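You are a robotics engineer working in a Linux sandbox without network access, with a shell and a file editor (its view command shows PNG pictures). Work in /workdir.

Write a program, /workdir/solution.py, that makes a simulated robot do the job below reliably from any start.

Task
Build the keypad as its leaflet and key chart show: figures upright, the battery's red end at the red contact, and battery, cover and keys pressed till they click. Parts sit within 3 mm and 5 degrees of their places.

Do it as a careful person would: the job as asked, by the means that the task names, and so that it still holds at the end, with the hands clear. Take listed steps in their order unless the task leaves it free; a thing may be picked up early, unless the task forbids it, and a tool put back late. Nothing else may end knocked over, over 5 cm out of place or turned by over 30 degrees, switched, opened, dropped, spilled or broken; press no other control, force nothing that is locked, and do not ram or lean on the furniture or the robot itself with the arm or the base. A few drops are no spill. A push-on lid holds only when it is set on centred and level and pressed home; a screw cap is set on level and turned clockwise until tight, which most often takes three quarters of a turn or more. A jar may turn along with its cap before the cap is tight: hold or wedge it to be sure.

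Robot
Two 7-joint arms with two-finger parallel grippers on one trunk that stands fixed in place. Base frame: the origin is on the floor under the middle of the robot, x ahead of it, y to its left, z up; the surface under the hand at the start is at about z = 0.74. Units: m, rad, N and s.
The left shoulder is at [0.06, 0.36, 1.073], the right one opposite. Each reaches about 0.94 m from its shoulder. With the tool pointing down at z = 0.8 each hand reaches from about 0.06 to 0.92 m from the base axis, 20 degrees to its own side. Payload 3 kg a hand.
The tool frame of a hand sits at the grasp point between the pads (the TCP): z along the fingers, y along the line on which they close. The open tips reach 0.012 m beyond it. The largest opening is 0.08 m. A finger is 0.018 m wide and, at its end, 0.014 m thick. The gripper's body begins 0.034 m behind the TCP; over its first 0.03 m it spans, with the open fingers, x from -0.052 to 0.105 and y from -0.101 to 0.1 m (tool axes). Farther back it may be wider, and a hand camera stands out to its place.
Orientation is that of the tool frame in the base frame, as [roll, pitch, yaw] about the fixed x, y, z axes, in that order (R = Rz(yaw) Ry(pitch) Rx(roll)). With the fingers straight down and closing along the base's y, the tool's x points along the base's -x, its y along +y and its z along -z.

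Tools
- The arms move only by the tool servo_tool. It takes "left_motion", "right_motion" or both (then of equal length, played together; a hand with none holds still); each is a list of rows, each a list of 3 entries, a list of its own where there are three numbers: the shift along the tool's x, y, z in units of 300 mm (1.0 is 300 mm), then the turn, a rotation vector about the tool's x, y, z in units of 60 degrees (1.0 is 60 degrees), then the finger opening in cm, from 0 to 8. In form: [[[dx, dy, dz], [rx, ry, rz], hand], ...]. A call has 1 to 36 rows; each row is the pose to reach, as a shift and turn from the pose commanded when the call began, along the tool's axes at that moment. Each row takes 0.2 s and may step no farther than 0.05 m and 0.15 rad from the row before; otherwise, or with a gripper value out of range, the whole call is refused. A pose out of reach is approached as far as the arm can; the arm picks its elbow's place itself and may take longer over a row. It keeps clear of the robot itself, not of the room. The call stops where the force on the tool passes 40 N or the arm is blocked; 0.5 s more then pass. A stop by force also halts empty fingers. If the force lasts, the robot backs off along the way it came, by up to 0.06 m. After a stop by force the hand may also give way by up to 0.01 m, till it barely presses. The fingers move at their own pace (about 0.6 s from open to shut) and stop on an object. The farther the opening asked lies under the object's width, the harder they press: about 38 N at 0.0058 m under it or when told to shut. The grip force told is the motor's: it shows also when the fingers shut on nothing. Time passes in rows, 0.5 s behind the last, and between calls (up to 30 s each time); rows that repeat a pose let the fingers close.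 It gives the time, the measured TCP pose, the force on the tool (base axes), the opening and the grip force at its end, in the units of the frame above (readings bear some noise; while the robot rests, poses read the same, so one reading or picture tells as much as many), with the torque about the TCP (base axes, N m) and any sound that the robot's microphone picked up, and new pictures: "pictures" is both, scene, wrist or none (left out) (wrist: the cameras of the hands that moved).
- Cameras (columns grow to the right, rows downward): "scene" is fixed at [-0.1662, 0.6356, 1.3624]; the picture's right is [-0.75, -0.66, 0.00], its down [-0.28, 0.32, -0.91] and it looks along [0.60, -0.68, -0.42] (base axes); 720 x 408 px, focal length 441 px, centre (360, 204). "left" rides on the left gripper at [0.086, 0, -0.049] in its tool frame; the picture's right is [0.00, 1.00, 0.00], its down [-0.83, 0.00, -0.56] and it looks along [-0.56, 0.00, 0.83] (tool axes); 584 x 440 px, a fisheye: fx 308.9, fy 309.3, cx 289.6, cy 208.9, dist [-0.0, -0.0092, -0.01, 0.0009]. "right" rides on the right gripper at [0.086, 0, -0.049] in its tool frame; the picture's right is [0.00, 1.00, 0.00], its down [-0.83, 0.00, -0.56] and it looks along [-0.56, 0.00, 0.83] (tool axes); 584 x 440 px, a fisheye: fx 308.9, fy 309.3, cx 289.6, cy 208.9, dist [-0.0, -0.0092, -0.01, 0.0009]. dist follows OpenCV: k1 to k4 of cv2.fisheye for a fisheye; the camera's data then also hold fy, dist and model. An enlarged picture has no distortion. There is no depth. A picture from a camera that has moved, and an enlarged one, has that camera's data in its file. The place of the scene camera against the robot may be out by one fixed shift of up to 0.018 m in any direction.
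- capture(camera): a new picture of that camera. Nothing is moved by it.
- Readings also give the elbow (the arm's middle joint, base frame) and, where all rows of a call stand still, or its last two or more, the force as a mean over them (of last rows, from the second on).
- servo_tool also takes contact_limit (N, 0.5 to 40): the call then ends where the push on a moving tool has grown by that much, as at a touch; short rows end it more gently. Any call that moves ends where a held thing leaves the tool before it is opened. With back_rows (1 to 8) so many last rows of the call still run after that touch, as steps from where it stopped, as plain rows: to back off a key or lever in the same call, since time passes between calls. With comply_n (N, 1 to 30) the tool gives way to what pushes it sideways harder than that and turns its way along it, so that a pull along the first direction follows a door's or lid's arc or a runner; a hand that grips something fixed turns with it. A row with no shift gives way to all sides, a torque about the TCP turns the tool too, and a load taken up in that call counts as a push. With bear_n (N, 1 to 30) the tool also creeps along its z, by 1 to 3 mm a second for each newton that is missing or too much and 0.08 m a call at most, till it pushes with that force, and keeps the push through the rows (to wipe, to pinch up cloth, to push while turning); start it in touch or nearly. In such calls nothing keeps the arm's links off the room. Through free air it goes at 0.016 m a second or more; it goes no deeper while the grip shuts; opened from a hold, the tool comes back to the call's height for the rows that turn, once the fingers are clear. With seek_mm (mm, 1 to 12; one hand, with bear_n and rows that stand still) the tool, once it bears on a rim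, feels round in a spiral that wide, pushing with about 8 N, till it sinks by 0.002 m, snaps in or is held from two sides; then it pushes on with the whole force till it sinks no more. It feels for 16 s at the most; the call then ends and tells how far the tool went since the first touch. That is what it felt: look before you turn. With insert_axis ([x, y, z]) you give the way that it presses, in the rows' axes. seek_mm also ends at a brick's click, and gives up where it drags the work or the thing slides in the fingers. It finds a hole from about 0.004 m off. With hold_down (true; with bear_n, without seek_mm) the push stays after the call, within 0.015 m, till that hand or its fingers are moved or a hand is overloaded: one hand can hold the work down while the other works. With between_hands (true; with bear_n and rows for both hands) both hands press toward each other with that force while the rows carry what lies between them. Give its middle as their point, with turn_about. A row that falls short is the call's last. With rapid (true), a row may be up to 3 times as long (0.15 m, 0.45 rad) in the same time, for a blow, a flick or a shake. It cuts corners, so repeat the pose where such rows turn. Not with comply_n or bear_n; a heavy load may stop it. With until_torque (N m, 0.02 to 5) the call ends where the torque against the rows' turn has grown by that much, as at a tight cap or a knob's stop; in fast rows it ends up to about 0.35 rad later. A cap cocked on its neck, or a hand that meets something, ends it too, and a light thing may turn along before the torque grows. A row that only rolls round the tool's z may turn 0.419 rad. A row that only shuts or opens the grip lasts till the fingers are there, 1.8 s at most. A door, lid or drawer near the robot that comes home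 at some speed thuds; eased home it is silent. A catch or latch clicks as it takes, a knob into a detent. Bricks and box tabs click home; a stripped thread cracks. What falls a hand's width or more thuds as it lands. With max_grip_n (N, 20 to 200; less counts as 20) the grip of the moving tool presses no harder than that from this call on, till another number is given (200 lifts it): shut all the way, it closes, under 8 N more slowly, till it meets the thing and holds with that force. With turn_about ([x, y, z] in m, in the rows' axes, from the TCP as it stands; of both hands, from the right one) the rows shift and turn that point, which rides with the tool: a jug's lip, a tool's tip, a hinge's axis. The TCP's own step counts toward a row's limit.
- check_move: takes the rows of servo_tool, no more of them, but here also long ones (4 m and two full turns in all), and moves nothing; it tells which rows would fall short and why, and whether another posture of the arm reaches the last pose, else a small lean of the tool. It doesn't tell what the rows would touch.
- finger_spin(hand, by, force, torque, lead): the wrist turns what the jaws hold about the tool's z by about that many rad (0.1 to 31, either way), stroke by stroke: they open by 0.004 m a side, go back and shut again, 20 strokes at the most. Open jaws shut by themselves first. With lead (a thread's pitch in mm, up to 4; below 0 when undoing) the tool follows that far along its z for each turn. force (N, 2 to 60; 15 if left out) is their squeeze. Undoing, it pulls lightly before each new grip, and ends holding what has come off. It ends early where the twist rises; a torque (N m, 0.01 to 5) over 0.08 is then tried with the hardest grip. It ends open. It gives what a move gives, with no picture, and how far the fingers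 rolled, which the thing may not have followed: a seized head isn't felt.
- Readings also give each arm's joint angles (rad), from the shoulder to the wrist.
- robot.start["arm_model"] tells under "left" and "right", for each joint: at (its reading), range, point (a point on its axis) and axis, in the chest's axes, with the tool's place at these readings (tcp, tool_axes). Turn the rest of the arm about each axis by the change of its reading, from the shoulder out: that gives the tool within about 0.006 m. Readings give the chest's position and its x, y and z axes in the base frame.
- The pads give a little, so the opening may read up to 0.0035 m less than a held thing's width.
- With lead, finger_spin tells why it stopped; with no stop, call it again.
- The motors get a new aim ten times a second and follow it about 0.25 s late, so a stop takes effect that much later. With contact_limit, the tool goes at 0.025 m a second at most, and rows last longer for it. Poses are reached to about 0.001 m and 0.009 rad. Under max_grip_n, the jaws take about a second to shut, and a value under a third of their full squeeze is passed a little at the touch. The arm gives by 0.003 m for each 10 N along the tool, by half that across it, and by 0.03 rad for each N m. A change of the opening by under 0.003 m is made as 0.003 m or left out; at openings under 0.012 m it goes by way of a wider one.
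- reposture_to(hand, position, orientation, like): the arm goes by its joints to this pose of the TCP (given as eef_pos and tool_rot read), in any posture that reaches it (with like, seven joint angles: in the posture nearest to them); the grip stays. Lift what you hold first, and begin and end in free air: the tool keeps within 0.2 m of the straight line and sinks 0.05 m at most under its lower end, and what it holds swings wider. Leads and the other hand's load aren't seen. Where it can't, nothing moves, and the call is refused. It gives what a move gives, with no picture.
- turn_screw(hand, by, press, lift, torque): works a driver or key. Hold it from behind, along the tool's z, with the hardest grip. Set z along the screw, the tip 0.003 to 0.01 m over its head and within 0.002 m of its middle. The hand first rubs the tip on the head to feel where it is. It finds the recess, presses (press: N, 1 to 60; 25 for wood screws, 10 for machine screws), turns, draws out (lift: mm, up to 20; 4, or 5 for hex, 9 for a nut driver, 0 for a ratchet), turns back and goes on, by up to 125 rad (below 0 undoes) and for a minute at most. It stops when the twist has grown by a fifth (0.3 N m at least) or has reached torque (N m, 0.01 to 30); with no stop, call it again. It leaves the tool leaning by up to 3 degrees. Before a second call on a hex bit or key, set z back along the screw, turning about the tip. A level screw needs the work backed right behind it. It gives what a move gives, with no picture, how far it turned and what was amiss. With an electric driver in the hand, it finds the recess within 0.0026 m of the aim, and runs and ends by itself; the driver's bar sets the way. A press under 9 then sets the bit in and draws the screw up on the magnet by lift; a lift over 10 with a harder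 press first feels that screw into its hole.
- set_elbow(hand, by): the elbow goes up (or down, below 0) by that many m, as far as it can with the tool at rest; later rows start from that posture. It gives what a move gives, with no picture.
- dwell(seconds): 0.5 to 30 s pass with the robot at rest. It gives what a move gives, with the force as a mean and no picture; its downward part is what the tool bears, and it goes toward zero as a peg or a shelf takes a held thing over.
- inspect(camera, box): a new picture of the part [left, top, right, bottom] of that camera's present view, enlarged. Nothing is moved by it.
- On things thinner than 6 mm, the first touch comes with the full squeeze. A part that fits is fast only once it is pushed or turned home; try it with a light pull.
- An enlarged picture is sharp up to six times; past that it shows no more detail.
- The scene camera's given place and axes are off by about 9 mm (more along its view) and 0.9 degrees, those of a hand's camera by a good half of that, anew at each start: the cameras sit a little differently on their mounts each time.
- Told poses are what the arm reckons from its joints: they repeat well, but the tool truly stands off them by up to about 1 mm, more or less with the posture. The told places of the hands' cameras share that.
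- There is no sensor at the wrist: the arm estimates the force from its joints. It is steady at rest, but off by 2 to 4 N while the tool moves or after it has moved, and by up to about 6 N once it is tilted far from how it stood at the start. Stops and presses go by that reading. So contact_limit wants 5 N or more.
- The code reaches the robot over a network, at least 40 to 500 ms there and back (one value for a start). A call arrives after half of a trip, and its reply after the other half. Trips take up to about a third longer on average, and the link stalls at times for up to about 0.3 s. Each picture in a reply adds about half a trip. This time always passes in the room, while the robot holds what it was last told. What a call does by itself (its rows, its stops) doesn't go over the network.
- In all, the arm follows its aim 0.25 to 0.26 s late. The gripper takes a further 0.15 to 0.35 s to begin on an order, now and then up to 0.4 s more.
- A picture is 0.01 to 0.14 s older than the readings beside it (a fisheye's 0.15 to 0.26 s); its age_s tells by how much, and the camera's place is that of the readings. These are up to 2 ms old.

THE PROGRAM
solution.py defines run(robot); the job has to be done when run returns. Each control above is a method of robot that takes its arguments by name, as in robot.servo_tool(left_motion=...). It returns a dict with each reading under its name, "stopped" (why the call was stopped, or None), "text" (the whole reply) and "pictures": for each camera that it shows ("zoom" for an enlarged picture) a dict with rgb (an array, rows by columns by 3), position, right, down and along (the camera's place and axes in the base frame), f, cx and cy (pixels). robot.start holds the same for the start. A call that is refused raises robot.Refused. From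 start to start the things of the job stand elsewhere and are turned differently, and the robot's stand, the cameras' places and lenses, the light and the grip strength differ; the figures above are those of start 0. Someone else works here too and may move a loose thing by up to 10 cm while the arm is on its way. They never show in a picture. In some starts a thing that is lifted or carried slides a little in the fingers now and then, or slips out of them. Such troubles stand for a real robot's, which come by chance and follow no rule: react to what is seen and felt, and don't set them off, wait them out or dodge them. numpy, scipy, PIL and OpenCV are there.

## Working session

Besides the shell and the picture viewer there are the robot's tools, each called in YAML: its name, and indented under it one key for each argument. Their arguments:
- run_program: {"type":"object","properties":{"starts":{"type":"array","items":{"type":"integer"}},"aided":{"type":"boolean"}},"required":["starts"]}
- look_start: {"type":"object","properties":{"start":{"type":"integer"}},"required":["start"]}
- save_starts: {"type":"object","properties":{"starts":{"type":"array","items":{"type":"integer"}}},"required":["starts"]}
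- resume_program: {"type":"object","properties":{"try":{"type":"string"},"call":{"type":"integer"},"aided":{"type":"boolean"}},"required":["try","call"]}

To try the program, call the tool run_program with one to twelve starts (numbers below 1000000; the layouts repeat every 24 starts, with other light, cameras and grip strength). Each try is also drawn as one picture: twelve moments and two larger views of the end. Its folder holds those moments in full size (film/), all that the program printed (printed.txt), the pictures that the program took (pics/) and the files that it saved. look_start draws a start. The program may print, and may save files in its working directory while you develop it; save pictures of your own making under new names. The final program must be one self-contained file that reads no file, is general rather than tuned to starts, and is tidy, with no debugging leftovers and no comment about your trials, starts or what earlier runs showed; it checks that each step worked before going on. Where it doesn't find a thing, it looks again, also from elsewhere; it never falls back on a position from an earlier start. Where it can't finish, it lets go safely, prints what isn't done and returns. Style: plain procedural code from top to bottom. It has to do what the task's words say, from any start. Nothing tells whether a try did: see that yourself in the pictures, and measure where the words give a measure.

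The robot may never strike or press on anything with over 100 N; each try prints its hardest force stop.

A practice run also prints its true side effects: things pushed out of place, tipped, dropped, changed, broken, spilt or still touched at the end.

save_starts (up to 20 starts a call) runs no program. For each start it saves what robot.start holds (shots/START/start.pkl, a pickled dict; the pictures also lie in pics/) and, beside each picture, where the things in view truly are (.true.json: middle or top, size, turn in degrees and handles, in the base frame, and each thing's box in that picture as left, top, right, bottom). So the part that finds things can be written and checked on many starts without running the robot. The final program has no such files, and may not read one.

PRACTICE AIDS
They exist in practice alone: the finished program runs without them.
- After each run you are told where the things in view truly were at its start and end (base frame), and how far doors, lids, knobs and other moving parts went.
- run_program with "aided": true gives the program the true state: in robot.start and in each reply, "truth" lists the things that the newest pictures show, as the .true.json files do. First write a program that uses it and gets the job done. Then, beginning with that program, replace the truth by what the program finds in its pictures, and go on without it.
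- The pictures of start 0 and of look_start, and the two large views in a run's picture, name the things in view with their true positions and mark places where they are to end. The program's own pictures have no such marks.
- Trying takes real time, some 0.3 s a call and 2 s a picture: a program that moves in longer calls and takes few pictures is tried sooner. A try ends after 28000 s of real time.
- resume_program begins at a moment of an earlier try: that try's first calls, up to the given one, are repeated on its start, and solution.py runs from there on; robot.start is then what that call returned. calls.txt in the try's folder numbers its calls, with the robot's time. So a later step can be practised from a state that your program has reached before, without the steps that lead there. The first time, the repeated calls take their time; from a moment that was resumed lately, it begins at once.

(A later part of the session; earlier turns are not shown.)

```bash
cd /workdir && ls -la . src dev && wc -l src/*.py && cat src/p1_shapes.py src/p2_arm.py
```

```text
.:
total 68
drwxr-xr-x  8 agent agent  4096 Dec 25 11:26 .
drwxr-xr-x 22 root  root   4096 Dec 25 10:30 ..
drwxr-xr-x  2 agent agent  4096 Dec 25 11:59 dev
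drwxr-xr-x  2 agent agent  4096 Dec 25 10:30 pics
drwxr-xr-x 23 agent agent  4096 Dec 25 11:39 runs
drwxr-xr-x 26 agent agent  4096 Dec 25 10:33 shots
-rw-r--r--  1 agent agent 33615 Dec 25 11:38 solution.py
drwxr-xr-x  2 agent agent  4096 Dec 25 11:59 src
drwxr-xr-x  3 agent agent  4096 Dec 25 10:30 start0

dev:
total 23540
drwxr-xr-x 2 agent agent    4096 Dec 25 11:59 .
drwxr-xr-x 8 agent agent    4096 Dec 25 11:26 ..
-rw-r--r-- 1 agent agent     278 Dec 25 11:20 XL.pkl
-rw-r--r-- 1 agent agent     278 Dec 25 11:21 XR.pkl
-rw-r--r-- 1 agent agent     412 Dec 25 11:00 aid.py
-rw-r--r-- 1 agent agent    3120 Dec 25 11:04 base.py
-rw-r--r-- 1 agent agent     937 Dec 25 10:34 e1.py
-rw-r--r-- 1 agent agent    1855 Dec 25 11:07 e10.py
-rw-r--r-- 1 agent agent    1891 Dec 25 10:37 e2.py
-rw-r--r-- 1 agent agent    1915 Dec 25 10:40 e3.py
-rw-r--r-- 1 agent agent    3629 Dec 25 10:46 e4.py
-rw-r--r-- 1 agent agent    1251 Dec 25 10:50 e5.py
-rw-r--r-- 1 agent agent    2506 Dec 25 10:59 e6.py
-rw-r--r-- 1 agent agent    1383 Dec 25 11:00 e7.py
-rw-r--r-- 1 agent agent    1782 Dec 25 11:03 e8.py
-rw-r--r-- 1 agent agent     532 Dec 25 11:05 e9.py
-rw-r--r-- 1 agent agent    5128 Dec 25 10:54 ef.py
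-rw-r--r-- 1 agent agent    3636 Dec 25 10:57 ef2.py
-rw-r--r-- 1 agent agent 2739815 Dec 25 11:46 faces.pkl
-rw-r--r-- 1 agent agent    1968 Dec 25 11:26 hook0.py
-rw-r--r-- 1 agent agent    1605 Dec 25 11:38 hook1.py
-rw-r--r-- 1 agent agent    1421 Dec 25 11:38 hookbase.py
-rw-r--r-- 1 agent agent    2000 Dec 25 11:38 lib.py
-rw-r--r-- 1 agent agent 1084148 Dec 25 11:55 m.png
-rw-r--r-- 1 agent agent 1478929 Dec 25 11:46 m2.png
-rw-r--r-- 1 agent agent     646 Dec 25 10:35 mont.py
-rw-r--r-- 1 agent agent     662 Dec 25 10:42 pm.py
-rw-r--r-- 1 agent agent     452 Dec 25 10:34 sheet.py
-rw-r--r-- 1 agent agent 4814856 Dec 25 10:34 sheet0.png
-rw-r--r-- 1 agent agent 4579451 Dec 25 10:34 sheet1.png
-rw-r--r-- 1 agent agent 4645477 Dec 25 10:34 sheet2.png
-rw-r--r-- 1 agent agent 4589388 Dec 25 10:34 sheet3.png
-rw-r--r-- 1 agent agent    1885 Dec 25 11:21 t.py
-rw-r--r-- 1 agent agent     261 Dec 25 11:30 t1.py
-rw-r--r-- 1 agent agent    2078 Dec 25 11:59 t10.py
-rw-r--r-- 1 agent agent    3079 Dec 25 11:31 t2.py
-rw-r--r-- 1 agent agent    1130 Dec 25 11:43 t3.py
-rw-r--r-- 1 agent agent     835 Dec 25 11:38 t4.py
-rw-r--r-- 1 agent agent     235 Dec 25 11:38 t5.py
-rw-r--r-- 1 agent agent    1706 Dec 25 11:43 t6.py
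-rw-r--r-- 1 agent agent    2038 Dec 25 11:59 t7.py
-rw-r--r-- 1 agent agent    1863 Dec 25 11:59 t8.py
-rw-r--r-- 1 agent agent    2296 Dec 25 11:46 t9.py
-rw-r--r-- 1 agent agent    1469 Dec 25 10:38 vis.py

src:
total 84
drwxr-xr-x 2 agent agent  4096 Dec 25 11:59 .
drwxr-xr-x 8 agent agent  4096 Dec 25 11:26 ..
-rw-r--r-- 1 agent agent 11006 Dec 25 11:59 p1_shapes.py
-rw-r--r-- 1 agent agent  8917 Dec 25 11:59 p2_arm.py
-rw-r--r-- 1 agent agent 14180 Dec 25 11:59 p3_eye.py
-rw-r--r-- 1 agent agent 14786 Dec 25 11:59 p4_survey.py
-rw-r--r-- 1 agent agent  7424 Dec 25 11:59 p5_plan.py
-rw-r--r-- 1 agent agent 10434 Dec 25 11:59 p6_work.py
  241 src/p1_shapes.py
  222 src/p2_arm.py
  253 src/p3_eye.py
  266 src/p4_survey.py
  136 src/p5_plan.py
  251 src/p6_work.py
 1369 total
"""Builds the keypad in the leaflet's order: board, battery, cover, then the keys row by row.

Lengths are in mm and angles in rad. A pose is a 4 x 4 matrix, a box is (x0, x1, y0, y1, z0, z1).
A part's own frame has x toward the display, y to the left and z up, as it sits in the keypad.
Parts are found by their colours in wide pictures and measured by fitting their edges in close ones.
"""
from itertools import islice, product

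import cv2
import numpy as np
from scipy import ndimage
from scipy.spatial.transform import Rotation

inv, norm, PI = np.linalg.inv, np.linalg.norm, np.pi


# ------------------------------------------------------------------------------------- geometry

def shift(x=0, y=0, z=0):
    pose = np.eye(4)
    pose[:3, 3] = x, y, z
    return pose


def turn(x=0, y=0, z=0):
    """The pose that turns by this rotation vector."""
    pose = np.eye(4)
    pose[:3, :3] = cv2.Rodrigues(np.array([x, y, z], float))[0]
    return pose


def turn_of(pose):
    return Rotation.from_matrix(pose[:3, :3]).as_rotvec()


def carry(pose, points):
    return np.asarray(points, float) @ pose[:3, :3].T + pose[:3, 3]


def unit(vectors):
    return vectors / (norm(vectors, axis=-1, keepdims=True) + 1e-12)


def wrap(angle):
    return (angle + PI) % (2 * PI) - PI


def nudged(pose, step):
    """The pose shifted by step[:3] and turned about its own origin by step[3:], in base axes."""
    moved = turn(*step[3:]) @ pose
    moved[:3, 3] = pose[:3, 3] + step[:3]
    return moved


def offset(pose, other):
    """The step that takes a pose to another."""
    return np.r_[other[:3, 3] - pose[:3, 3], turn_of(other @ inv(pose))]


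def near(pose, other, distance, angle):
    step = offset(pose, other)
    return norm(step[:3]) < distance and norm(step[3:]) < angle


def corners(box, margin=0):
    return np.array(list(product(*np.reshape(box, (3, 2)) + (-margin, margin))), float)


def skin(boxes, spacing):
    """Points all over the faces of the boxes."""
    points = []
    for box in boxes:
        low, high = np.reshape(box, (3, 2)).T
        grid = np.array(list(product(*[np.linspace(a, b, int((b - a) / spacing) + 2) for a, b in zip(low, high)])))
        points.append(grid[((grid == low) | (grid == high)).any(axis=1)])
    return np.vstack(points)


def mirrored(boxes):
    """The boxes and their mirror images in y."""
    return [twin for x0, x1, y0, y1, z0, z1 in boxes for twin in ((x0, x1, y0, y1, z0, z1), (x0, x1, -y1, -y0, z0, z1))]


# ---------------------------------------------------------------------------------------- shapes
# An edge point is a row: place, direction, the normals of its two faces, the radius of its
# rounding, and whether it also shows where both faces are in view (else only as an outline).

def box_edges(box, radius, spacing, foot=False, crease=False):
    core = np.reshape(box, (3, 2)) + (radius, -radius)
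    axes, rows = np.eye(3), []
    for a, i, j in product(range(3), (0, 1), (0, 1)):
        b, c = (a + 1) % 3, (a + 2) % 3
        first, second = axes[b] * (2 * i - 1), axes[c] * (2 * j - 1)
        length = core[a, 1] - core[a, 0]
        count = int(length / spacing + 0.6) if foot or (first + second)[2] >= 0 else 0
        for k in range(count):
            place = axes[a] * (core[a, 0] + length * (0.1 + 0.8 * (k + 0.5) / count))
            place += axes[b] * core[b, i] + axes[c] * core[c, j]
            rows.append(np.r_[place, axes[a], first, second, radius, crease])
    return rows


def painted_line(start, end, normal, count):
    start, end = np.array(start, float), np.array(end, float)
    return [np.r_[start + s * (end - start), unit(end - start), normal, normal, 0, 1]
            for s in np.linspace(0.1, 0.9, count)]


def painted_ring(x, y, z, radius, count):
    return [np.r_[x + radius * np.cos(a), y + radius * np.sin(a), z, -np.sin(a), np.cos(a), 0, 0, 0, 1, 0, 0, 1, 0, 1]
            for a in np.arange(count) * 2 * PI / count]


def shape(boxes, edges, inset, handles=()):
    """A part's boxes and edges. A handle is a box to grip, the axes to close along, the depths of grip and a cost."""
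    boxes = np.array(boxes, float)
    bounds = np.c_[boxes[:, ::2].min(axis=0), boxes[:, 1::2].max(axis=0)].ravel()
    return dict(boxes=boxes, cores=boxes + inset * np.array([1, -1] * 3), bounds=bounds, edges=np.array(edges),
                skin=skin(boxes, 6), handles=handles)


def case_shape():
    walls = mirrored([(-86, 86, 48, 52, 0, 36)]) + [(-86, -82, -52, 52, 0, 36), (82, 86, -52, 52, 0, 36)]
    edges = box_edges((-86, 86, -52, 52, 0, 36), 1.7, 8, foot=True)
    for wall in walls:
        inward = -unit(corners(wall).mean(axis=0) * (1, 1, 0))
        edges += [row for row in box_edges(wall, 1.7, 9) if (row[6:9] + row[9:12]) @ (inward + (0, 0, 1)) > 1.9]
    for side, z in ((-1, 15), (1, 27.2)):
        edges += painted_line((-86, -45, z), (-86, 45, z), (-1, 0, 0), 8)
        edges += painted_line((-86, 44.9 * side, 15), (-86, 44.9 * side, 27.2), (-1, 0, 0), 4)
        edges += painted_ring(-62, 34 * side, 10.7, 6, 6) + painted_ring(64, 37 * side, 10.7, 6, 6)
    return shape([(-86, 86, -52, 52, 0, 11)] + walls, edges, 0.9)


def board_shape():
    plate, display, chip = (-75, 75, -44, 44, 0, 1.6), (46.7, 66.9, -26.9, 26.9, 0, 23), (-35, -25, -12, 12, 0, 4.5)
    contacts = mirrored([(3.1, 18.9, 25.6, 30, 0, 15.6)])
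    clips = mirrored([(0.8, 3.6, 16.2, 22, 0, 13.1), (18.5, 21.3, 16.2, 22, 0, 13.1)])
    edges = box_edges(plate, 0.3, 8, foot=True) + box_edges(display, 0.4, 6, crease=True) + box_edges(chip, 0.3, 7)
    for box in contacts + clips:
        edges += box_edges(box, 0.45, 4.5)
    for k in range(9):
        edges += painted_ring(-46.8, 26.5 - 6.02 * k, 1.6, 1.76, 4)
    for x, y in ((-63.2, 34), (-63.2, -34), (62.8, -37)):
        edges += painted_ring(x, y, 1.6, 2.9, 6)
    handles = [(display, 'y', (13, 9), 0), (display, 'x', (13, 9), 0.3), ((3.1, 18.9, -30, 30, 0, 15.6), 'y', (6, 4.5), 0.8)]
    return shape([plate, display, chip] + contacts + clips, edges, 0.3, handles)


def battery_shape():
    """The red end points along -y."""
    edges = box_edges((-6.9, 6.9, -28.5, 30, -6.9, 6.9), 6.9, 3, foot=True)
    for angle in np.arange(16) * PI / 8:
        out, along = np.array([np.cos(angle), 0, np.sin(angle)]), np.array([-np.sin(angle), 0, np.cos(angle)])
        edges.append(np.r_[6.9 * out + (0, -9, 0), along, out, out, 0, 1])
        edges.append(np.r_[6.1 * out + (0, -22.7, 0), along, out, 0, -1, 0, 0.8, 0])
        edges.append(np.r_[6.1 * out + (0, 24.2, 0), along, out, 0, 1, 0, 0.8, 0])
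    body = (-7, 7, -25, 25, -7, 7)
    handles = [((-7, 7, y - 1, y + 1, -7, 7), 'x', (11.5, 10), abs(y) / 10) for y in (0, 5, -5, 14, -14)]
    return shape([body], edges, 2.3, handles + [(body, 'y', (11.5, 10), 0.5)])


def cover_shape():
    plate, window = (-85.6, 85.6, -51.8, 51.8, 6.1, 9), (46.1, 70.1, -28.9, 28.9, 8, 21.6)
    stems = [(x - 4.14, x + 4.14, y - 4.14, y + 4.14, 8, 20) for x, y in product(ROWS, COLUMNS)]
    edges = box_edges(plate, 1.3, 9, foot=True) + box_edges(window, 0.9, 9)
    for stem in stems:
        edges += box_edges(stem, 1.3, 3)
    handles = [((x - 4, x + 4, -31.1, 31.1, 8, 20), 'y', (8,), abs(x) / 80) for x in ROWS]
    handles += [((x - 35.1, x + 4.1, -4, 4, 8, 20), 'x', (8,), 0.3) for x in ROWS[:2]]
    handles += [(window, 'xy', (10.5,), 0.8)]
    return shape([plate, window] + stems, edges, 0.65, handles)


def key_shape():
    box = (-9, 9, -10, 10, -7.37, 7.37)
    return shape([box], box_edges(box, 0.3, 2.2, foot=True, crease=True), 0.3, [(box, 'xyz', (5.5, 4.5, 9, 12), 0)])


ROWS, COLUMNS = (24, -7, -38, -69), (27, 0, -27)
KEYS = tuple('7894561230C=')
PARTS = ('board', 'battery', 'cover') + KEYS
BIG = ('case', 'board', 'cover')
SHAPES = dict(case=case_shape(), board=board_shape(), battery=battery_shape(), cover=cover_shape(), key=key_shape())

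# What each part sits on, and its pose there when it is home.
SEATS = dict(board=('case', shift(1.2, 0, 11)), battery=('board', shift(11, 0, 10)), cover=('case', shift(0, 0, 30)))
SEATS.update({key: ('cover', shift(x, y, 18.4)) for key, (x, y) in zip(KEYS, product(ROWS, COLUMNS))})

# The keys' figures, each as 24 rows of 16 dots that lie 0.65 mm apart.
FIGURES = {
    '7': '0000000000001ff81ff800380030007000e000e001c001c0038003800380070007000700000000000000000000000000',
    '8': '00000000000007e00ff01c781c381c381c700fe007e01e701c383c381c381c381ff00fe0000000000000000000000000',
    '9': '00000000000007e00ff01e701c381c381c381c381e780ff807b8003800381e700ff007e00000000000003ffc3ffc0000',
    '4': '00000000000000f001f001f003f0077006700e701c70187038703ffc3ffc007000700070000000000000000000000000',
    '5': '0000000000001ff01ff01c001c001c001cc01ff01ff81c380038003808381c381ff00fe0018000000000000000000000',
    '6': '00000000000003e00ff00e701c301c001c001ff01ff01c381c381c381c381e380ff007e00000000000003ffc3ffc0000',
    '1': '00000000000001c007c00fc00dc001c001c001c001c001c001c001c001c001c01ffc1ffc000000000000000000000000',
    '2': '00000000000007e00ff01e781c380038007800f001e003c007800f001e001c001ff81ff8000000000000000000000000',
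    '3': '00000000000007e00ff01e781c380038007003e003e001f0003800381c381e780ff007e0000000000000000000000000',
    '0': '00000000000007e00ff00e701c381c381c381c381c381c381c381c381c380e700ff007e0000000000000000000000000',
    'C': '00000000000003e00ff81ffc3c1e380c700070007000700070007800380e3c1e1ffc0ff8008000000000000000000000',
    '=': '00000000000000000000000000003ff83ff800000000000000003ff83ff8000000000000000000000000000000000000',
}

# The hand in the tool frame. A finger's y counts from its pad's face.
DOWN = np.diag([-1.0, 1, -1, 1])
TIP = 12.4
FINGER = [(-9, 9, 0, 14.4, -4.4, TIP), (-10.5, 10.5, 2, 19, -9, -4.4), (-10.5, 10.5, 5, 23, -15, -9),
          (-10.5, 10.5, 8, 26, -34, -15)]
PALM = [(-21, 21, -103, 103, -64, -32), (-33, 33, -103, 103, -110, -64), (-54, -21, -17, 17, -85, -41),
        (21, 73, -15, 15, -85, -57), (73, 112, -15, 15, -85, -45)]
WRIST = [(-55, 55, -55, 55, -260, -110)]
FINGER_SKIN, PALM_SKIN = skin(FINGER, 3.5), np.vstack([skin(PALM, 8), skin(WRIST, 25)])


def kind(name):
    return name if name in SHAPES else 'key'


def bottom(name, pose):
    return carry(pose, SHAPES[kind(name)]['skin'])[:, 2].min()


def hand_boxes(opening):
    return np.array(mirrored(np.add(FINGER, np.array([0, 0, 1, 1, 0, 0]) * opening / 2)) + PALM + WRIST)


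def hand_skin(opening):
    finger = FINGER_SKIN + (0, opening / 2, 0)
    return np.vstack([finger, finger * (1, -1, 1), PALM_SKIN])


def finger_shape(opening):
    """The lines on the fingers that their own camera sees."""
    edges = []
    for side in (1, -1):
        for y0, z0, y1, z1, count in ((9.35, -5, 9.35, 8.5, 8), (14.3, -5, 14.3, 7.5, 6), (2, 9.6, 12, 9.6, 10)):
            start, end = (9, side * (opening / 2 + y0), z0), (9, side * (opening / 2 + y1), z1)
            edges += painted_line(start, end, (1, 0, 0), count)
    return shape([(-1, 1, -1, 1, -40, -38)], edges, 0)


# ------------------------------------------------------------------------------ what is known now

HANDS = ('left', 'right')
SIDE = dict(left=1, right=-1)
OTHER = dict(left='right', right='left')
MAP = (300, -750, 1000, 1500)   # the plan of the bench: its corner (x, y) and its size
TALLEST = 55                    # no loose thing stands higher over the mat, so only lower moves need to feel their way

link = {}       # the robot, its newest readings and the count of clicks heard
jaws = {}       # the opening that each hand was told
mount = {}      # each hand camera's pose in its tool frame
tint = {}       # the mat's colour as each hand camera shows it
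bench = {}      # the mat's height and outline, and what stands on and around it
where = {}      # the pose of every part that lies somewhere
held = {}       # for a hand that carries a part: its name and the tool's pose in its frame
built = []      # the parts that are home


class Trouble(Exception):
    """A step did not go as planned."""


def call(control, **arguments):
    try:
        reply = getattr(link['robot'], control)(**arguments)
    except link['robot'].Refused as refusal:
        raise Trouble(f'{control} was refused: {refusal}') from refusal
    heard = [line for line in reply['text'].splitlines() if line.startswith('heard')]
    link['clicks'] += any('snap' in line or 'click' in line for line in heard)
    if 'left_eef_pos' in reply:
        link['readings'] = reply
    return reply


def tool(hand):
    pose = shift(*1000 * np.array(link['readings'][hand + '_eef_pos']))
    pose[:3, :3] = Rotation.from_euler('xyz', link['readings'][hand + '_tool_rot']).as_matrix()
    return pose


def opening(hand):
    return 1000 * link['readings'][hand + '_opening']


def lying():
    """The poses of all parts, those in a hand included."""
    return {**where, **{name: tool(hand) @ inv(grip) for hand, (name, grip) in held.items()}}


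def seat(name):
    base, pose = SEATS[name]
    return where[base] @ pose


def note_pose(name, pose):
    """Keeps a part's new pose; what is built moves as one."""
    if name in built:
        step = pose @ inv(where[name])
        where.update({member: step @ where[member] for member in built})
    where[name] = pose


# ----------------------------------------------------------------------------------- moving a hand

def posture(hand, pose):
    """The tool's yaw within the wrist's range, how far that is from mid-range, its lean, and the arm's stretch."""
    arm = pose[:3, 3] - link['chest'] - (60, 360 * SIDE[hand], 0)
    upright = pose @ DOWN
    middle = np.arctan2(arm[1], arm[0]) - SIDE[hand] * PI / 4
    twist = wrap(np.arctan2(upright[1, 0] - upright[0, 1], upright[0, 0] + upright[1, 1]) - middle)
    wrist = arm - 207 * pose[:3, 2]
    along = wrist @ pose[:3, 2]
    stretch = np.hypot(along, norm(wrist - along * pose[:3, 2]) - 88)
    return middle + twist, twist, turn(z=-middle - twist) @ upright, stretch


def strain(hand, pose):
    """The cost of holding a pose; infinite where the arm cannot."""
    _, twist, _, stretch = posture(hand, pose)
    if stretch > 716 or abs(twist) > 2.8:
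        return np.inf
    return max(0, stretch - 695) / 40 + max(0, abs(twist) - 2.2)


def sweep(hand, poses, step):
    """Poses along straight lines through the given ones, the wrist turning within its range."""
    path = []
    for start, end in zip(poses, poses[1:]):
        ends = []
        for pose in (start, end):
            yaw, _, lean, _ = posture(hand, pose)
            ends.append(np.r_[pose[:3, 3], turn_of(lean), yaw])
        change = ends[1] - ends[0]
        count = int(max(norm(change[:3]) / step, (norm(change[3:6]) + abs(change[6])) / 0.13)) + 1
        for k in range(1, count + 1):
            now = ends[0] + change * k / count
            path.append(shift(*now[:3]) @ turn(z=now[6]) @ turn(*now[3:6]) @ DOWN)
    return path


def move(hand, *poses, step=42, rest=0, **options):
    """Moves through the poses. Tells whether the hand got there."""
    path = sweep(hand, [tool(hand), *poses], step)
    path += path[-1:] * rest
    for first in range(0, len(path), 22):
        steps = [inv(tool(hand)) @ pose for pose in path[first:first + 22]]
        rows = [[(s[:3, 3] / 300).tolist(), (turn_of(s) * 3 / PI).tolist(), float(jaws[hand]) / 10] for s in steps]
        stopped = call('servo_tool', **{hand + '_motion': rows}, **options)['stopped']
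        if hand in held and opening(hand) < 9:
            raise Trouble(f'{held.pop(hand)[0]} slipped out of the {hand} hand')
        if stopped or not near(tool(hand), path[first + len(rows) - 1], 6, 0.03):
            return False
    return True


def feel(hand, pose, force=10, step=5):
    """A slow move that ends at a touch. Tells whether the hand got there untouched."""
    return move(hand, pose, step=step, contact_limit=force)


def settle(hand, pose):
    """Makes up for what a move has left over."""
    for _ in range(3):
        if not near(tool(hand), pose, 0.4, 0.008):
            move(hand, pose, step=8, rest=1)


def set_jaws(hand, width):
    jaws[hand] = width
    call('servo_tool', **{hand + '_motion': [[[0, 0, 0], [0, 0, 0], float(width) / 10]]}, max_grip_n=30)


def cells(points):
    """The rows and columns of points in the plan of the bench."""
    index = np.clip(np.rint(points[..., :2] - MAP[:2]).astype(int), 0, np.array(MAP[2:]) - 1)
    return index[..., 0], index[..., 1]


def disc(radius):
    return cv2.getStructuringElement(cv2.MORPH_ELLIPSE, (2 * int(radius) + 1,) * 2)


def relief(margin, parts, hands=(), low=np.inf):
    """The heights of the bench with these parts and hands, widened by the margin. Beside the mat it may be as deep as low."""
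    heights = np.full(MAP[2:], min(bench['level'], low), np.float32)
    things = [bench['mat']] + bench['rests'] + [(pose, SHAPES[kind(name)]['boxes']) for name, pose in parts.items()]
    things += [(tool(hand), hand_boxes(opening(hand))) for hand in hands]
    outlines = [carry(pose, corners(box)) for pose, boxes in things for box in boxes]
    for points in sorted(outlines, key=lambda points: points[:, 2].max()):
        cv2.fillConvexPoly(heights, cv2.convexHull(np.int32(np.c_[cells(points)[::-1]])), points[:, 2].max())
    return cv2.dilate(np.maximum(heights, bench['clutter']), disc(margin))


def airspace(hand, margin):
    """The heights above which this hand may move fast."""
    others = {name: pose for name, pose in lying().items() if hand not in held or name != held[hand][0]}
    return np.maximum(relief(margin, others, [OTHER[hand]]), bench['level'] + TALLEST)


def headroom(pose, points, heights):
    """How far the points could sink from this pose before they touch."""
    points = carry(pose, points)
    return (points[:, 2] - heights[cells(points)]).min()


def bulk(hand):
    """Points all over the hand and its load, in the tool frame."""
    if hand not in held:
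        return np.vstack([hand_skin(opening(hand)), hand_skin(jaws[hand])])
    name, grip = held[hand]
    return np.vstack([hand_skin(opening(hand)), carry(inv(grip), SHAPES[kind(name)]['skin'])])


def hover(hand, pose):
    """The pose raised into free air."""
    return shift(z=max(0, 10 - headroom(pose, bulk(hand), airspace(hand, 9)))) @ pose


def lift(hand):
    """Raises the hand straight up into free air."""
    for _ in range(4):
        goal = hover(hand, tool(hand))
        if near(tool(hand), goal, 4, 1):
            return
        move(hand, goal, step=12)
    raise Trouble(f'the {hand} hand could not rise')


def at_height(pose, z):
    return shift(z=max(0, z - pose[2, 3])) @ pose


def travel(hand, goal):
    """Goes to a pose by the lowest clear way: straight, or up, across and down, if need be by way of the bench's front."""
    lift(hand)
    start, points, heights = tool(hand), bulk(hand), airspace(hand, 9)
    best, best_room = None, 0
    for detour, rise in product((False, True), (0, 10, 20, 40, 60, 90, 130, 180, 250)):
        level = min(start[2, 3], goal[2, 3]) + rise
        way = [at_height(start, level), at_height(goal, level)]
        if detour:
            way[1:1] = [nudged(end, np.r_[600 - end[0, 3], 150 * SIDE[hand] - end[1, 3], 0, 0, 0, 0]) for end in way]
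        path = sweep(hand, way, 12)
        if max(posture(hand, pose)[3] for pose in path) > 720:
            continue
        room = min(headroom(pose, points, heights) for pose in way[:1] + path)
        if room > best_room:
            best, best_room = way, room
        if room > 5:
            break
    if best is None:
        raise Trouble(f'no clear way for the {hand} hand')
    if not move(hand, *best, goal, step=28 if hand in held else 42, rest=2):
        raise Trouble(f'the {hand} hand did not get where it was sent')


def park(hand):
    home = shift(430, 440 * SIDE[hand], 1060) @ DOWN
    if not near(tool(hand), home, 30, 4):
        travel(hand, home)
```

```bash
cd /workdir && cat src/p3_eye.py
```

```text
# ---------------------------------------------------------------------------------------- seeing

# How far a fit may stray from its guess: in x, y and z, and in turn about them.
KNOWN = np.array([20, 20, 1.5, 0.02, 0.02, 0.5])
LOOSE = np.array([20, 20, 8, 0.3, 0.3, 0.5])
IN_HAND = np.array([1.2, 1, 1.2, 0.03, 0.1, 0.03])     # along the tool's axes
SURE = dict(case=0.45, board=0.45, battery=0.35, cover=0.45, key=0.5)   # the share of edges that a fit must find


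def camera(view):
    return view['tool'] @ mount[view['hand']]


def pixels(view, points):
    """Where points given in the camera's frame lie in the picture."""
    return view['f'] * points[..., :2] / np.maximum(points[..., 2:], 1) + view['centre']


def sample(image, places):
    places = places.astype(np.float32)
    return cv2.remap(image, places[..., 0], places[..., 1], cv2.INTER_LINEAR, borderMode=cv2.BORDER_REPLICATE)


def zoom(hand, points):
    """An enlarged picture of these points from the hand's camera."""
    lens = link['lens'][hand]
    seen = carry(inv(tool(hand) @ mount[hand]), points)
    places = lens['f'] * np.arctan2(norm(seen[:, :2], axis=1), seen[:, 2])[:, None] * unit(seen[:, :2])
    size = np.array(lens['rgb'].shape[1::-1]) - 1
    places = np.clip(places + (lens['cx'], lens['cy']), 0, size)
    half = np.clip(np.ptp(places, axis=0).max(), 90, size.min() - 10) / 2
    middle = np.clip((places.min(axis=0) + places.max(axis=0)) / 2, half, size - half)
    picture = call('inspect', camera=hand, box=[int(v) for v in (*middle - half, *middle + half)])['pictures']['zoom']
    return dict(hand=hand, tool=tool(hand), opening=opening(hand), rgb=picture['rgb'], f=picture['f'], blurred={},
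                centre=np.array([picture['cx'], picture['cy']]) - 0.5,
                hands=[(tool(h), hand_boxes(opening(h))[:-4 if h == hand else None]) for h in HANDS])


def blurred(view, level):
    if level not in view['blurred']:
        view['blurred'][level] = cv2.GaussianBlur(np.sqrt(view['rgb'] / np.float32(255)), (0, 0), 0.8 * 2 ** level)
    return view['blurred'][level]


def solids(things):
    """Pairs of a pose and its boxes, as arrays with a row for each box."""
    return (np.concatenate([np.tile(inv(pose), (len(boxes), 1, 1)) for pose, boxes in things]),
            np.concatenate([boxes for _, boxes in things]))


def blocked(points, eye, screens):
    """For each box and point, whether the box hides the point from the eye."""
    frames, boxes = screens
    start = points @ frames[:, :3, :3].transpose(0, 2, 1) + frames[:, None, :3, 3]
    way = (frames[:, :3, :3] @ eye + frames[:, :3, 3])[:, None] - start + 1e-9
    first, second = (boxes[:, None, ::2] - start) / way, (boxes[:, None, 1::2] - start) / way
    enter, leave = np.minimum(first, second).max(axis=2), np.maximum(first, second).min(axis=2)
    return (leave > np.maximum(enter, 0)) & (enter < 1)


def screens_for(view, points, names):
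    """The boxes of the hands and of the other parts that stand between the camera and these points."""
    others = [(pose, SHAPES[kind(name)]['cores']) for name, pose in lying().items() if name not in names]
    frames, boxes = solids(view['hands'] + others)
    matter = blocked(points, camera(view)[:3, 3], (frames, boxes)).any(axis=1)
    return frames[matter], boxes[matter]


def trace(view, form, pose, reach, screens=None):
    """Seeks the shape's visible edges in the picture, up to reach from where this pose puts them.

    Gives the edge points, for each the normal of the plane through the camera in which it was found, and its weight.
    """
    lens = camera(view)
    edges, eye = form['edges'], carry(inv(pose), lens[:3, 3])
    toward = unit(eye - edges[:, :3])
    a, b = (toward * edges[:, 6:9]).sum(axis=1), (toward * edges[:, 9:12]).sum(axis=1)
    shows = (a * b < 0) | (np.minimum(a, b) > 0.15) & (edges[:, 13] > 0)
    edges, a, b = edges[shows], a[shows, None], b[shows, None]
    outward = np.where(a * b < 0, abs(b) * edges[:, 6:9] + abs(a) * edges[:, 9:12], edges[:, 6:9] + edges[:, 9:12])
    points = edges[:, :3] + edges[:, 12:13] * unit(outward)
    relative = inv(lens) @ pose
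    seen = carry(relative, points)
    places = pixels(view, seen)
    shows = (seen[:, 2] > 20) & (places.min(axis=1) > 4) & (places < np.array(view['rgb'].shape[1::-1]) - 5).all(axis=1)
    shows &= ~blocked(points, eye, (np.eye(4)[None], form['cores'])).any(axis=0)
    if screens is not None:
        shows &= ~blocked(carry(pose, points), lens[:3, 3], screens).any(axis=0)
    if not shows.any():
        return np.zeros((0, 3)), np.zeros((0, 3)), np.zeros(0)
    points, seen, places = points[shows], seen[shows], places[shows]
    along = unit(pixels(view, seen + 0.1 * edges[shows, 3:6] @ relative[:3, :3].T) - places)
    across = along[:, ::-1] * (1, -1)
    pitch = max(0.4, reach * view['f'] / np.median(seen[:, 2]) / 8)
    steps = np.arange(-10, 11)
    line = places[:, None] + pitch * steps[:, None] * across[:, None]
    image = blurred(view, int(np.clip(np.log2(pitch) + 0.5, 0, 3)))
    profile = sum(sample(image, line + k * max(1.5, pitch) * along[:, None]) for k in (-1, 0, 1)) / 3
    slope = norm(profile[:, 2:] - profile[:, :-2], axis=2) / min(1, pitch)
    peaks = slope[:, 1:-1] * (slope[:, 1:-1] >= np.maximum(slope[:, :-2], slope[:, 2:]))
    best = (peaks * np.exp(-(steps[2:-2] / 8) ** 2)).argmax(axis=1)
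    before, top, after = (slope[np.arange(len(best)), best + k] for k in range(3))
    fine = np.clip(0.5 * (before - after) / np.minimum(before - 2 * top + after, -1e-9), -0.5, 0.5)
    found = places + (pitch * (steps[best + 2] + fine))[:, None] * across
    planes = unit(np.c_[across, -((found - view['centre']) * across).sum(axis=1) / view['f']])
    return points, planes, np.clip(peaks[np.arange(len(best)), best] / 0.045 - 0.15, 0, 1)


def pulls(view, pose, traced):
    """How far each traced point is off, and how that changes with a step of the part and of the camera."""
    points, planes, weights = traced
    lens = camera(view)
    seen, normals = carry(inv(lens) @ pose, points), planes @ lens[:3, :3].T
    by_part = np.c_[normals, np.cross(points @ pose[:3, :3].T, normals)]
    return (seen * planes).sum(axis=1), weights, by_part, -np.c_[planes, np.cross(seen, planes)]


def correction(errors, weights, slopes, scale, stiffness, strayed):
    """One robust least-squares step, held back toward the first guess."""
    weighted = slopes.T * weights / (1 + (errors / scale) ** 2) / (2 * scale) ** 2
    return -np.linalg.solve(weighted @ slopes + stiffness, weighted @ errors + stiffness @ strayed)


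def fit(views, form, guess, pose, reaches, stiffness, screens):
    """Draws the pose onto the edges in the views. Gives it with the share of its edges that were found there."""
    grain = max(0.22, 0.6 * min(norm(camera(view)[:3, 3] - guess[:3, 3]) / view['f'] for view in views))
    for reach in reaches:
        traced = [trace(view, form, pose, reach * grain, screen) for view, screen in zip(views, screens)]
        for share in (0.5, 0.25, 0.2):
            rows = [pulls(view, pose, edges) for view, edges in zip(views, traced)]
            errors, weights, slopes, _ = (np.concatenate(column) for column in zip(*rows))
            step = correction(errors, weights, slopes, share * reach * grain, stiffness, offset(guess, pose))
            pose, errors = nudged(pose, step), errors + slopes @ step
    return pose, (weights * np.exp(-(errors / (grain * max(1, reach / 4))) ** 2)).sum() / max(len(errors), 20)


def best_fit(views, form, guesses, slack, names, axes=np.eye(4), reach=20):
    """The best pose of a shape from several guesses. The slack is given along the axes; names are the parts it stands for."""
    frame = np.kron(np.eye(2), axes[:3, :3])
    stiffness = frame @ np.diag(slack ** -2.0) @ frame.T
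    around = carry(guesses[0], np.vstack([form['skin'][::3], 1.5 * form['skin'][::3]]))
    screens = [screens_for(view, around, names) for view in views]
    rough = [(*fit(views, form, guess, guess, (reach, reach * 0.6, 7), stiffness, screens), guess) for guess in guesses]
    rough.sort(key=lambda result: -result[1])
    fine = [fit(views, form, guess, pose, (7, 5, 3, 3), stiffness, screens) for pose, _, guess in rough[:4]]
    return max(fine, key=lambda result: result[1])


def scattered(pose, spread, yaws=(0,), rings=1):
    """Guesses around a pose, the pose itself first."""
    steps = spread * np.array(sorted(range(-rings, rings + 1), key=abs))
    return [nudged(pose, np.array([x, y, 0, 0, 0, yaw])) for yaw, x, y in product(yaws, steps, steps)]


def with_riders(name):
    """The shape of a part together with the small parts that are home on it, and the names of them all."""
    riders = [rider for rider in built if rider not in BIG and SEATS[rider][0] == name]
    form = dict(SHAPES[kind(name)])
    for rider in riders:
        place, other = SEATS[rider][1][:3, 3], SHAPES[kind(rider)]
        form['edges'] = np.vstack([form['edges'], other['edges'][::2] + np.r_[place, np.zeros(11)]])
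        form['cores'] = np.vstack([form['cores'], other['cores'] + np.repeat(place, 2)])
    return form, [name] + riders


def outline(name, margin=6):
    return carry(lying()[name], corners(SHAPES[kind(name)]['bounds'], margin))


def measure(view, name, slack, guesses=None):
    """Fits a lying part anew. Tells whether it was there."""
    form, names = with_riders(name)
    for starts, reach in (([where[name]], 10), (guesses or scattered(where[name], 3), 20))[bool(guesses):]:
        pose, score = best_fit([view], form, starts, slack, names, reach=reach)
        if score > 0.7:
            break
    if score > SURE[kind(name)]:
        note_pose(name, pose)
    return score > SURE[kind(name)]


def viewpoints(hands, target, distance, yaw, lean, names):
    """Hands and poses from which their cameras see the target, those nearest to this distance, yaw and lean first."""
    things = [(pose, SHAPES[kind(name)]['cores']) for name, pose in lying().items() if name not in names]
    screens = solids(things + [(tool(hand), hand_boxes(opening(hand))) for hand in held] + [bench['mat']])
    points, options = carry(shift(*target), corners((-9, 9, -9, 9, 2, 8))), []
    for hand in hands:
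        wanted = posture(hand, tool(hand))[0] if yaw is None else yaw
        change = 0.4 * (tool(hand)[0, 3] < tool(OTHER[hand])[0, 3])
        for swing, tip, back in product(np.arange(-12, 12) * PI / 12, (0, 0.2, -0.2, 0.4, -0.4), (1, 1.2, 1.45)):
            facing = turn(z=wanted + swing) @ turn(y=-lean - tip) @ DOWN
            pose = shift(*target - carry(facing @ mount[hand], back * distance * unit(np.array([0, -0.15, 1])))) @ facing
            cost = abs(swing) * (0.3 if yaw is None else 1) + 1.5 * (abs(tip) + back) + strain(hand, pose) + change
            if cost < np.inf and names:
                cost += 4 * blocked(points, (pose @ mount[hand])[:3, 3], screens).any(axis=0).mean()
            options.append((cost, hand, pose))
    return [(hand, pose) for cost, hand, pose in sorted(options, key=lambda option: option[0]) if cost < np.inf]


def look_from(hands, target, distance, yaw=None, lean=0, names=()):
    """Takes one of the hands to a viewpoint onto the named parts, with the other out of the way. Tells which hand."""
    heights = np.maximum(relief(20, lying(), held), bench['level'] + TALLEST)
    for hand, pose in viewpoints(hands, target, distance, yaw, lean, names):
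        if headroom(pose, hand_skin(80), heights) > 10:
            if OTHER[hand] not in held:
                park(OTHER[hand])
            travel(hand, pose)
            return hand
    raise Trouble('no place to look from')


def calibrate(hand, name):
    """Finds how the hand's camera really sits, from views all round a part and from the fingers in them."""
    form, first, views, traced = SHAPES[name], mount[hand], [], []
    fingers = corners((-9, 9, -45, 45, -5, 12))
    for yaw, lean, width in ((0, 0.2, 80), (0.8, -0.3, 30), (0, -0.35, 55), (-0.9, 0.15, 80), (-2, -0.1, 20)):
        jaws[hand] = width
        look_from([hand], where[name][:3, 3], 215, SIDE[hand] * yaw, lean)
        view = zoom(hand, np.vstack([outline(name, 0), carry(tool(hand), fingers)]))
        guesses = scattered(where[name], 5, (0,) if views else (0, PI), 2)
        pose, score = best_fit([view], form, guesses, LOOSE * (1, 1, 1, 0.1, 0.1, 1), [name], reach=16)
        if score < SURE[name]:
            raise Trouble(f'the {name} is not where it was seen')
        where[name] = where[name] if views else pose
        views.append(view)
        traced.append(trace(view, form, pose, 1, screens_for(view, carry(pose, form['skin']), [name])))
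        for scale in (8, 4, 2, 1, 0.5, 0.3):
            adjust_mount(hand, name, first, views, traced, [], scale)
    for reach in (2.5, 1.5, 1, 0.8):
        tips = [trace(view, finger_shape(view['opening']), view['tool'], reach) for view in views]
        for _ in range(3):
            misfit = adjust_mount(hand, name, first, views, traced, tips, reach / 3)
    if misfit > 0.5:
        mount[hand] = first
        raise Trouble(f'the views of the {name} do not agree')
    link['calibrated'].append(hand)


def adjust_mount(hand, name, first, views, traced, tips, scale):
    """One joint step for the camera's mount and the part's pose. Gives the misfit of the worst view."""
    rows = [pulls(view, where[name], edges) for view, edges in zip(views, traced)]
    for view, edges in zip(views, tips):
        errors, weights, by_part, by_camera = pulls(view, view['tool'], edges)
        rows.append((errors, 4 * weights, 0 * by_part, by_camera))
    errors, weights, by_part, by_camera = (np.concatenate(column) for column in zip(*rows))
    strayed = np.r_[np.zeros(6), offset(np.eye(4), inv(first) @ mount[hand])]
    stiffness = np.diag(np.array([50, 50, 50, 1, 1, 1, 2, 2, 2, 0.01, 0.01, 0.01]) ** -2.0)
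    step = correction(errors, weights, np.c_[by_part, by_camera], scale, stiffness, strayed)
    where[name] = nudged(where[name], step[:6])
    mount[hand] = mount[hand] @ nudged(np.eye(4), step[6:])
    return max(np.median(abs(row[0])) for row in rows[:len(views)])
```

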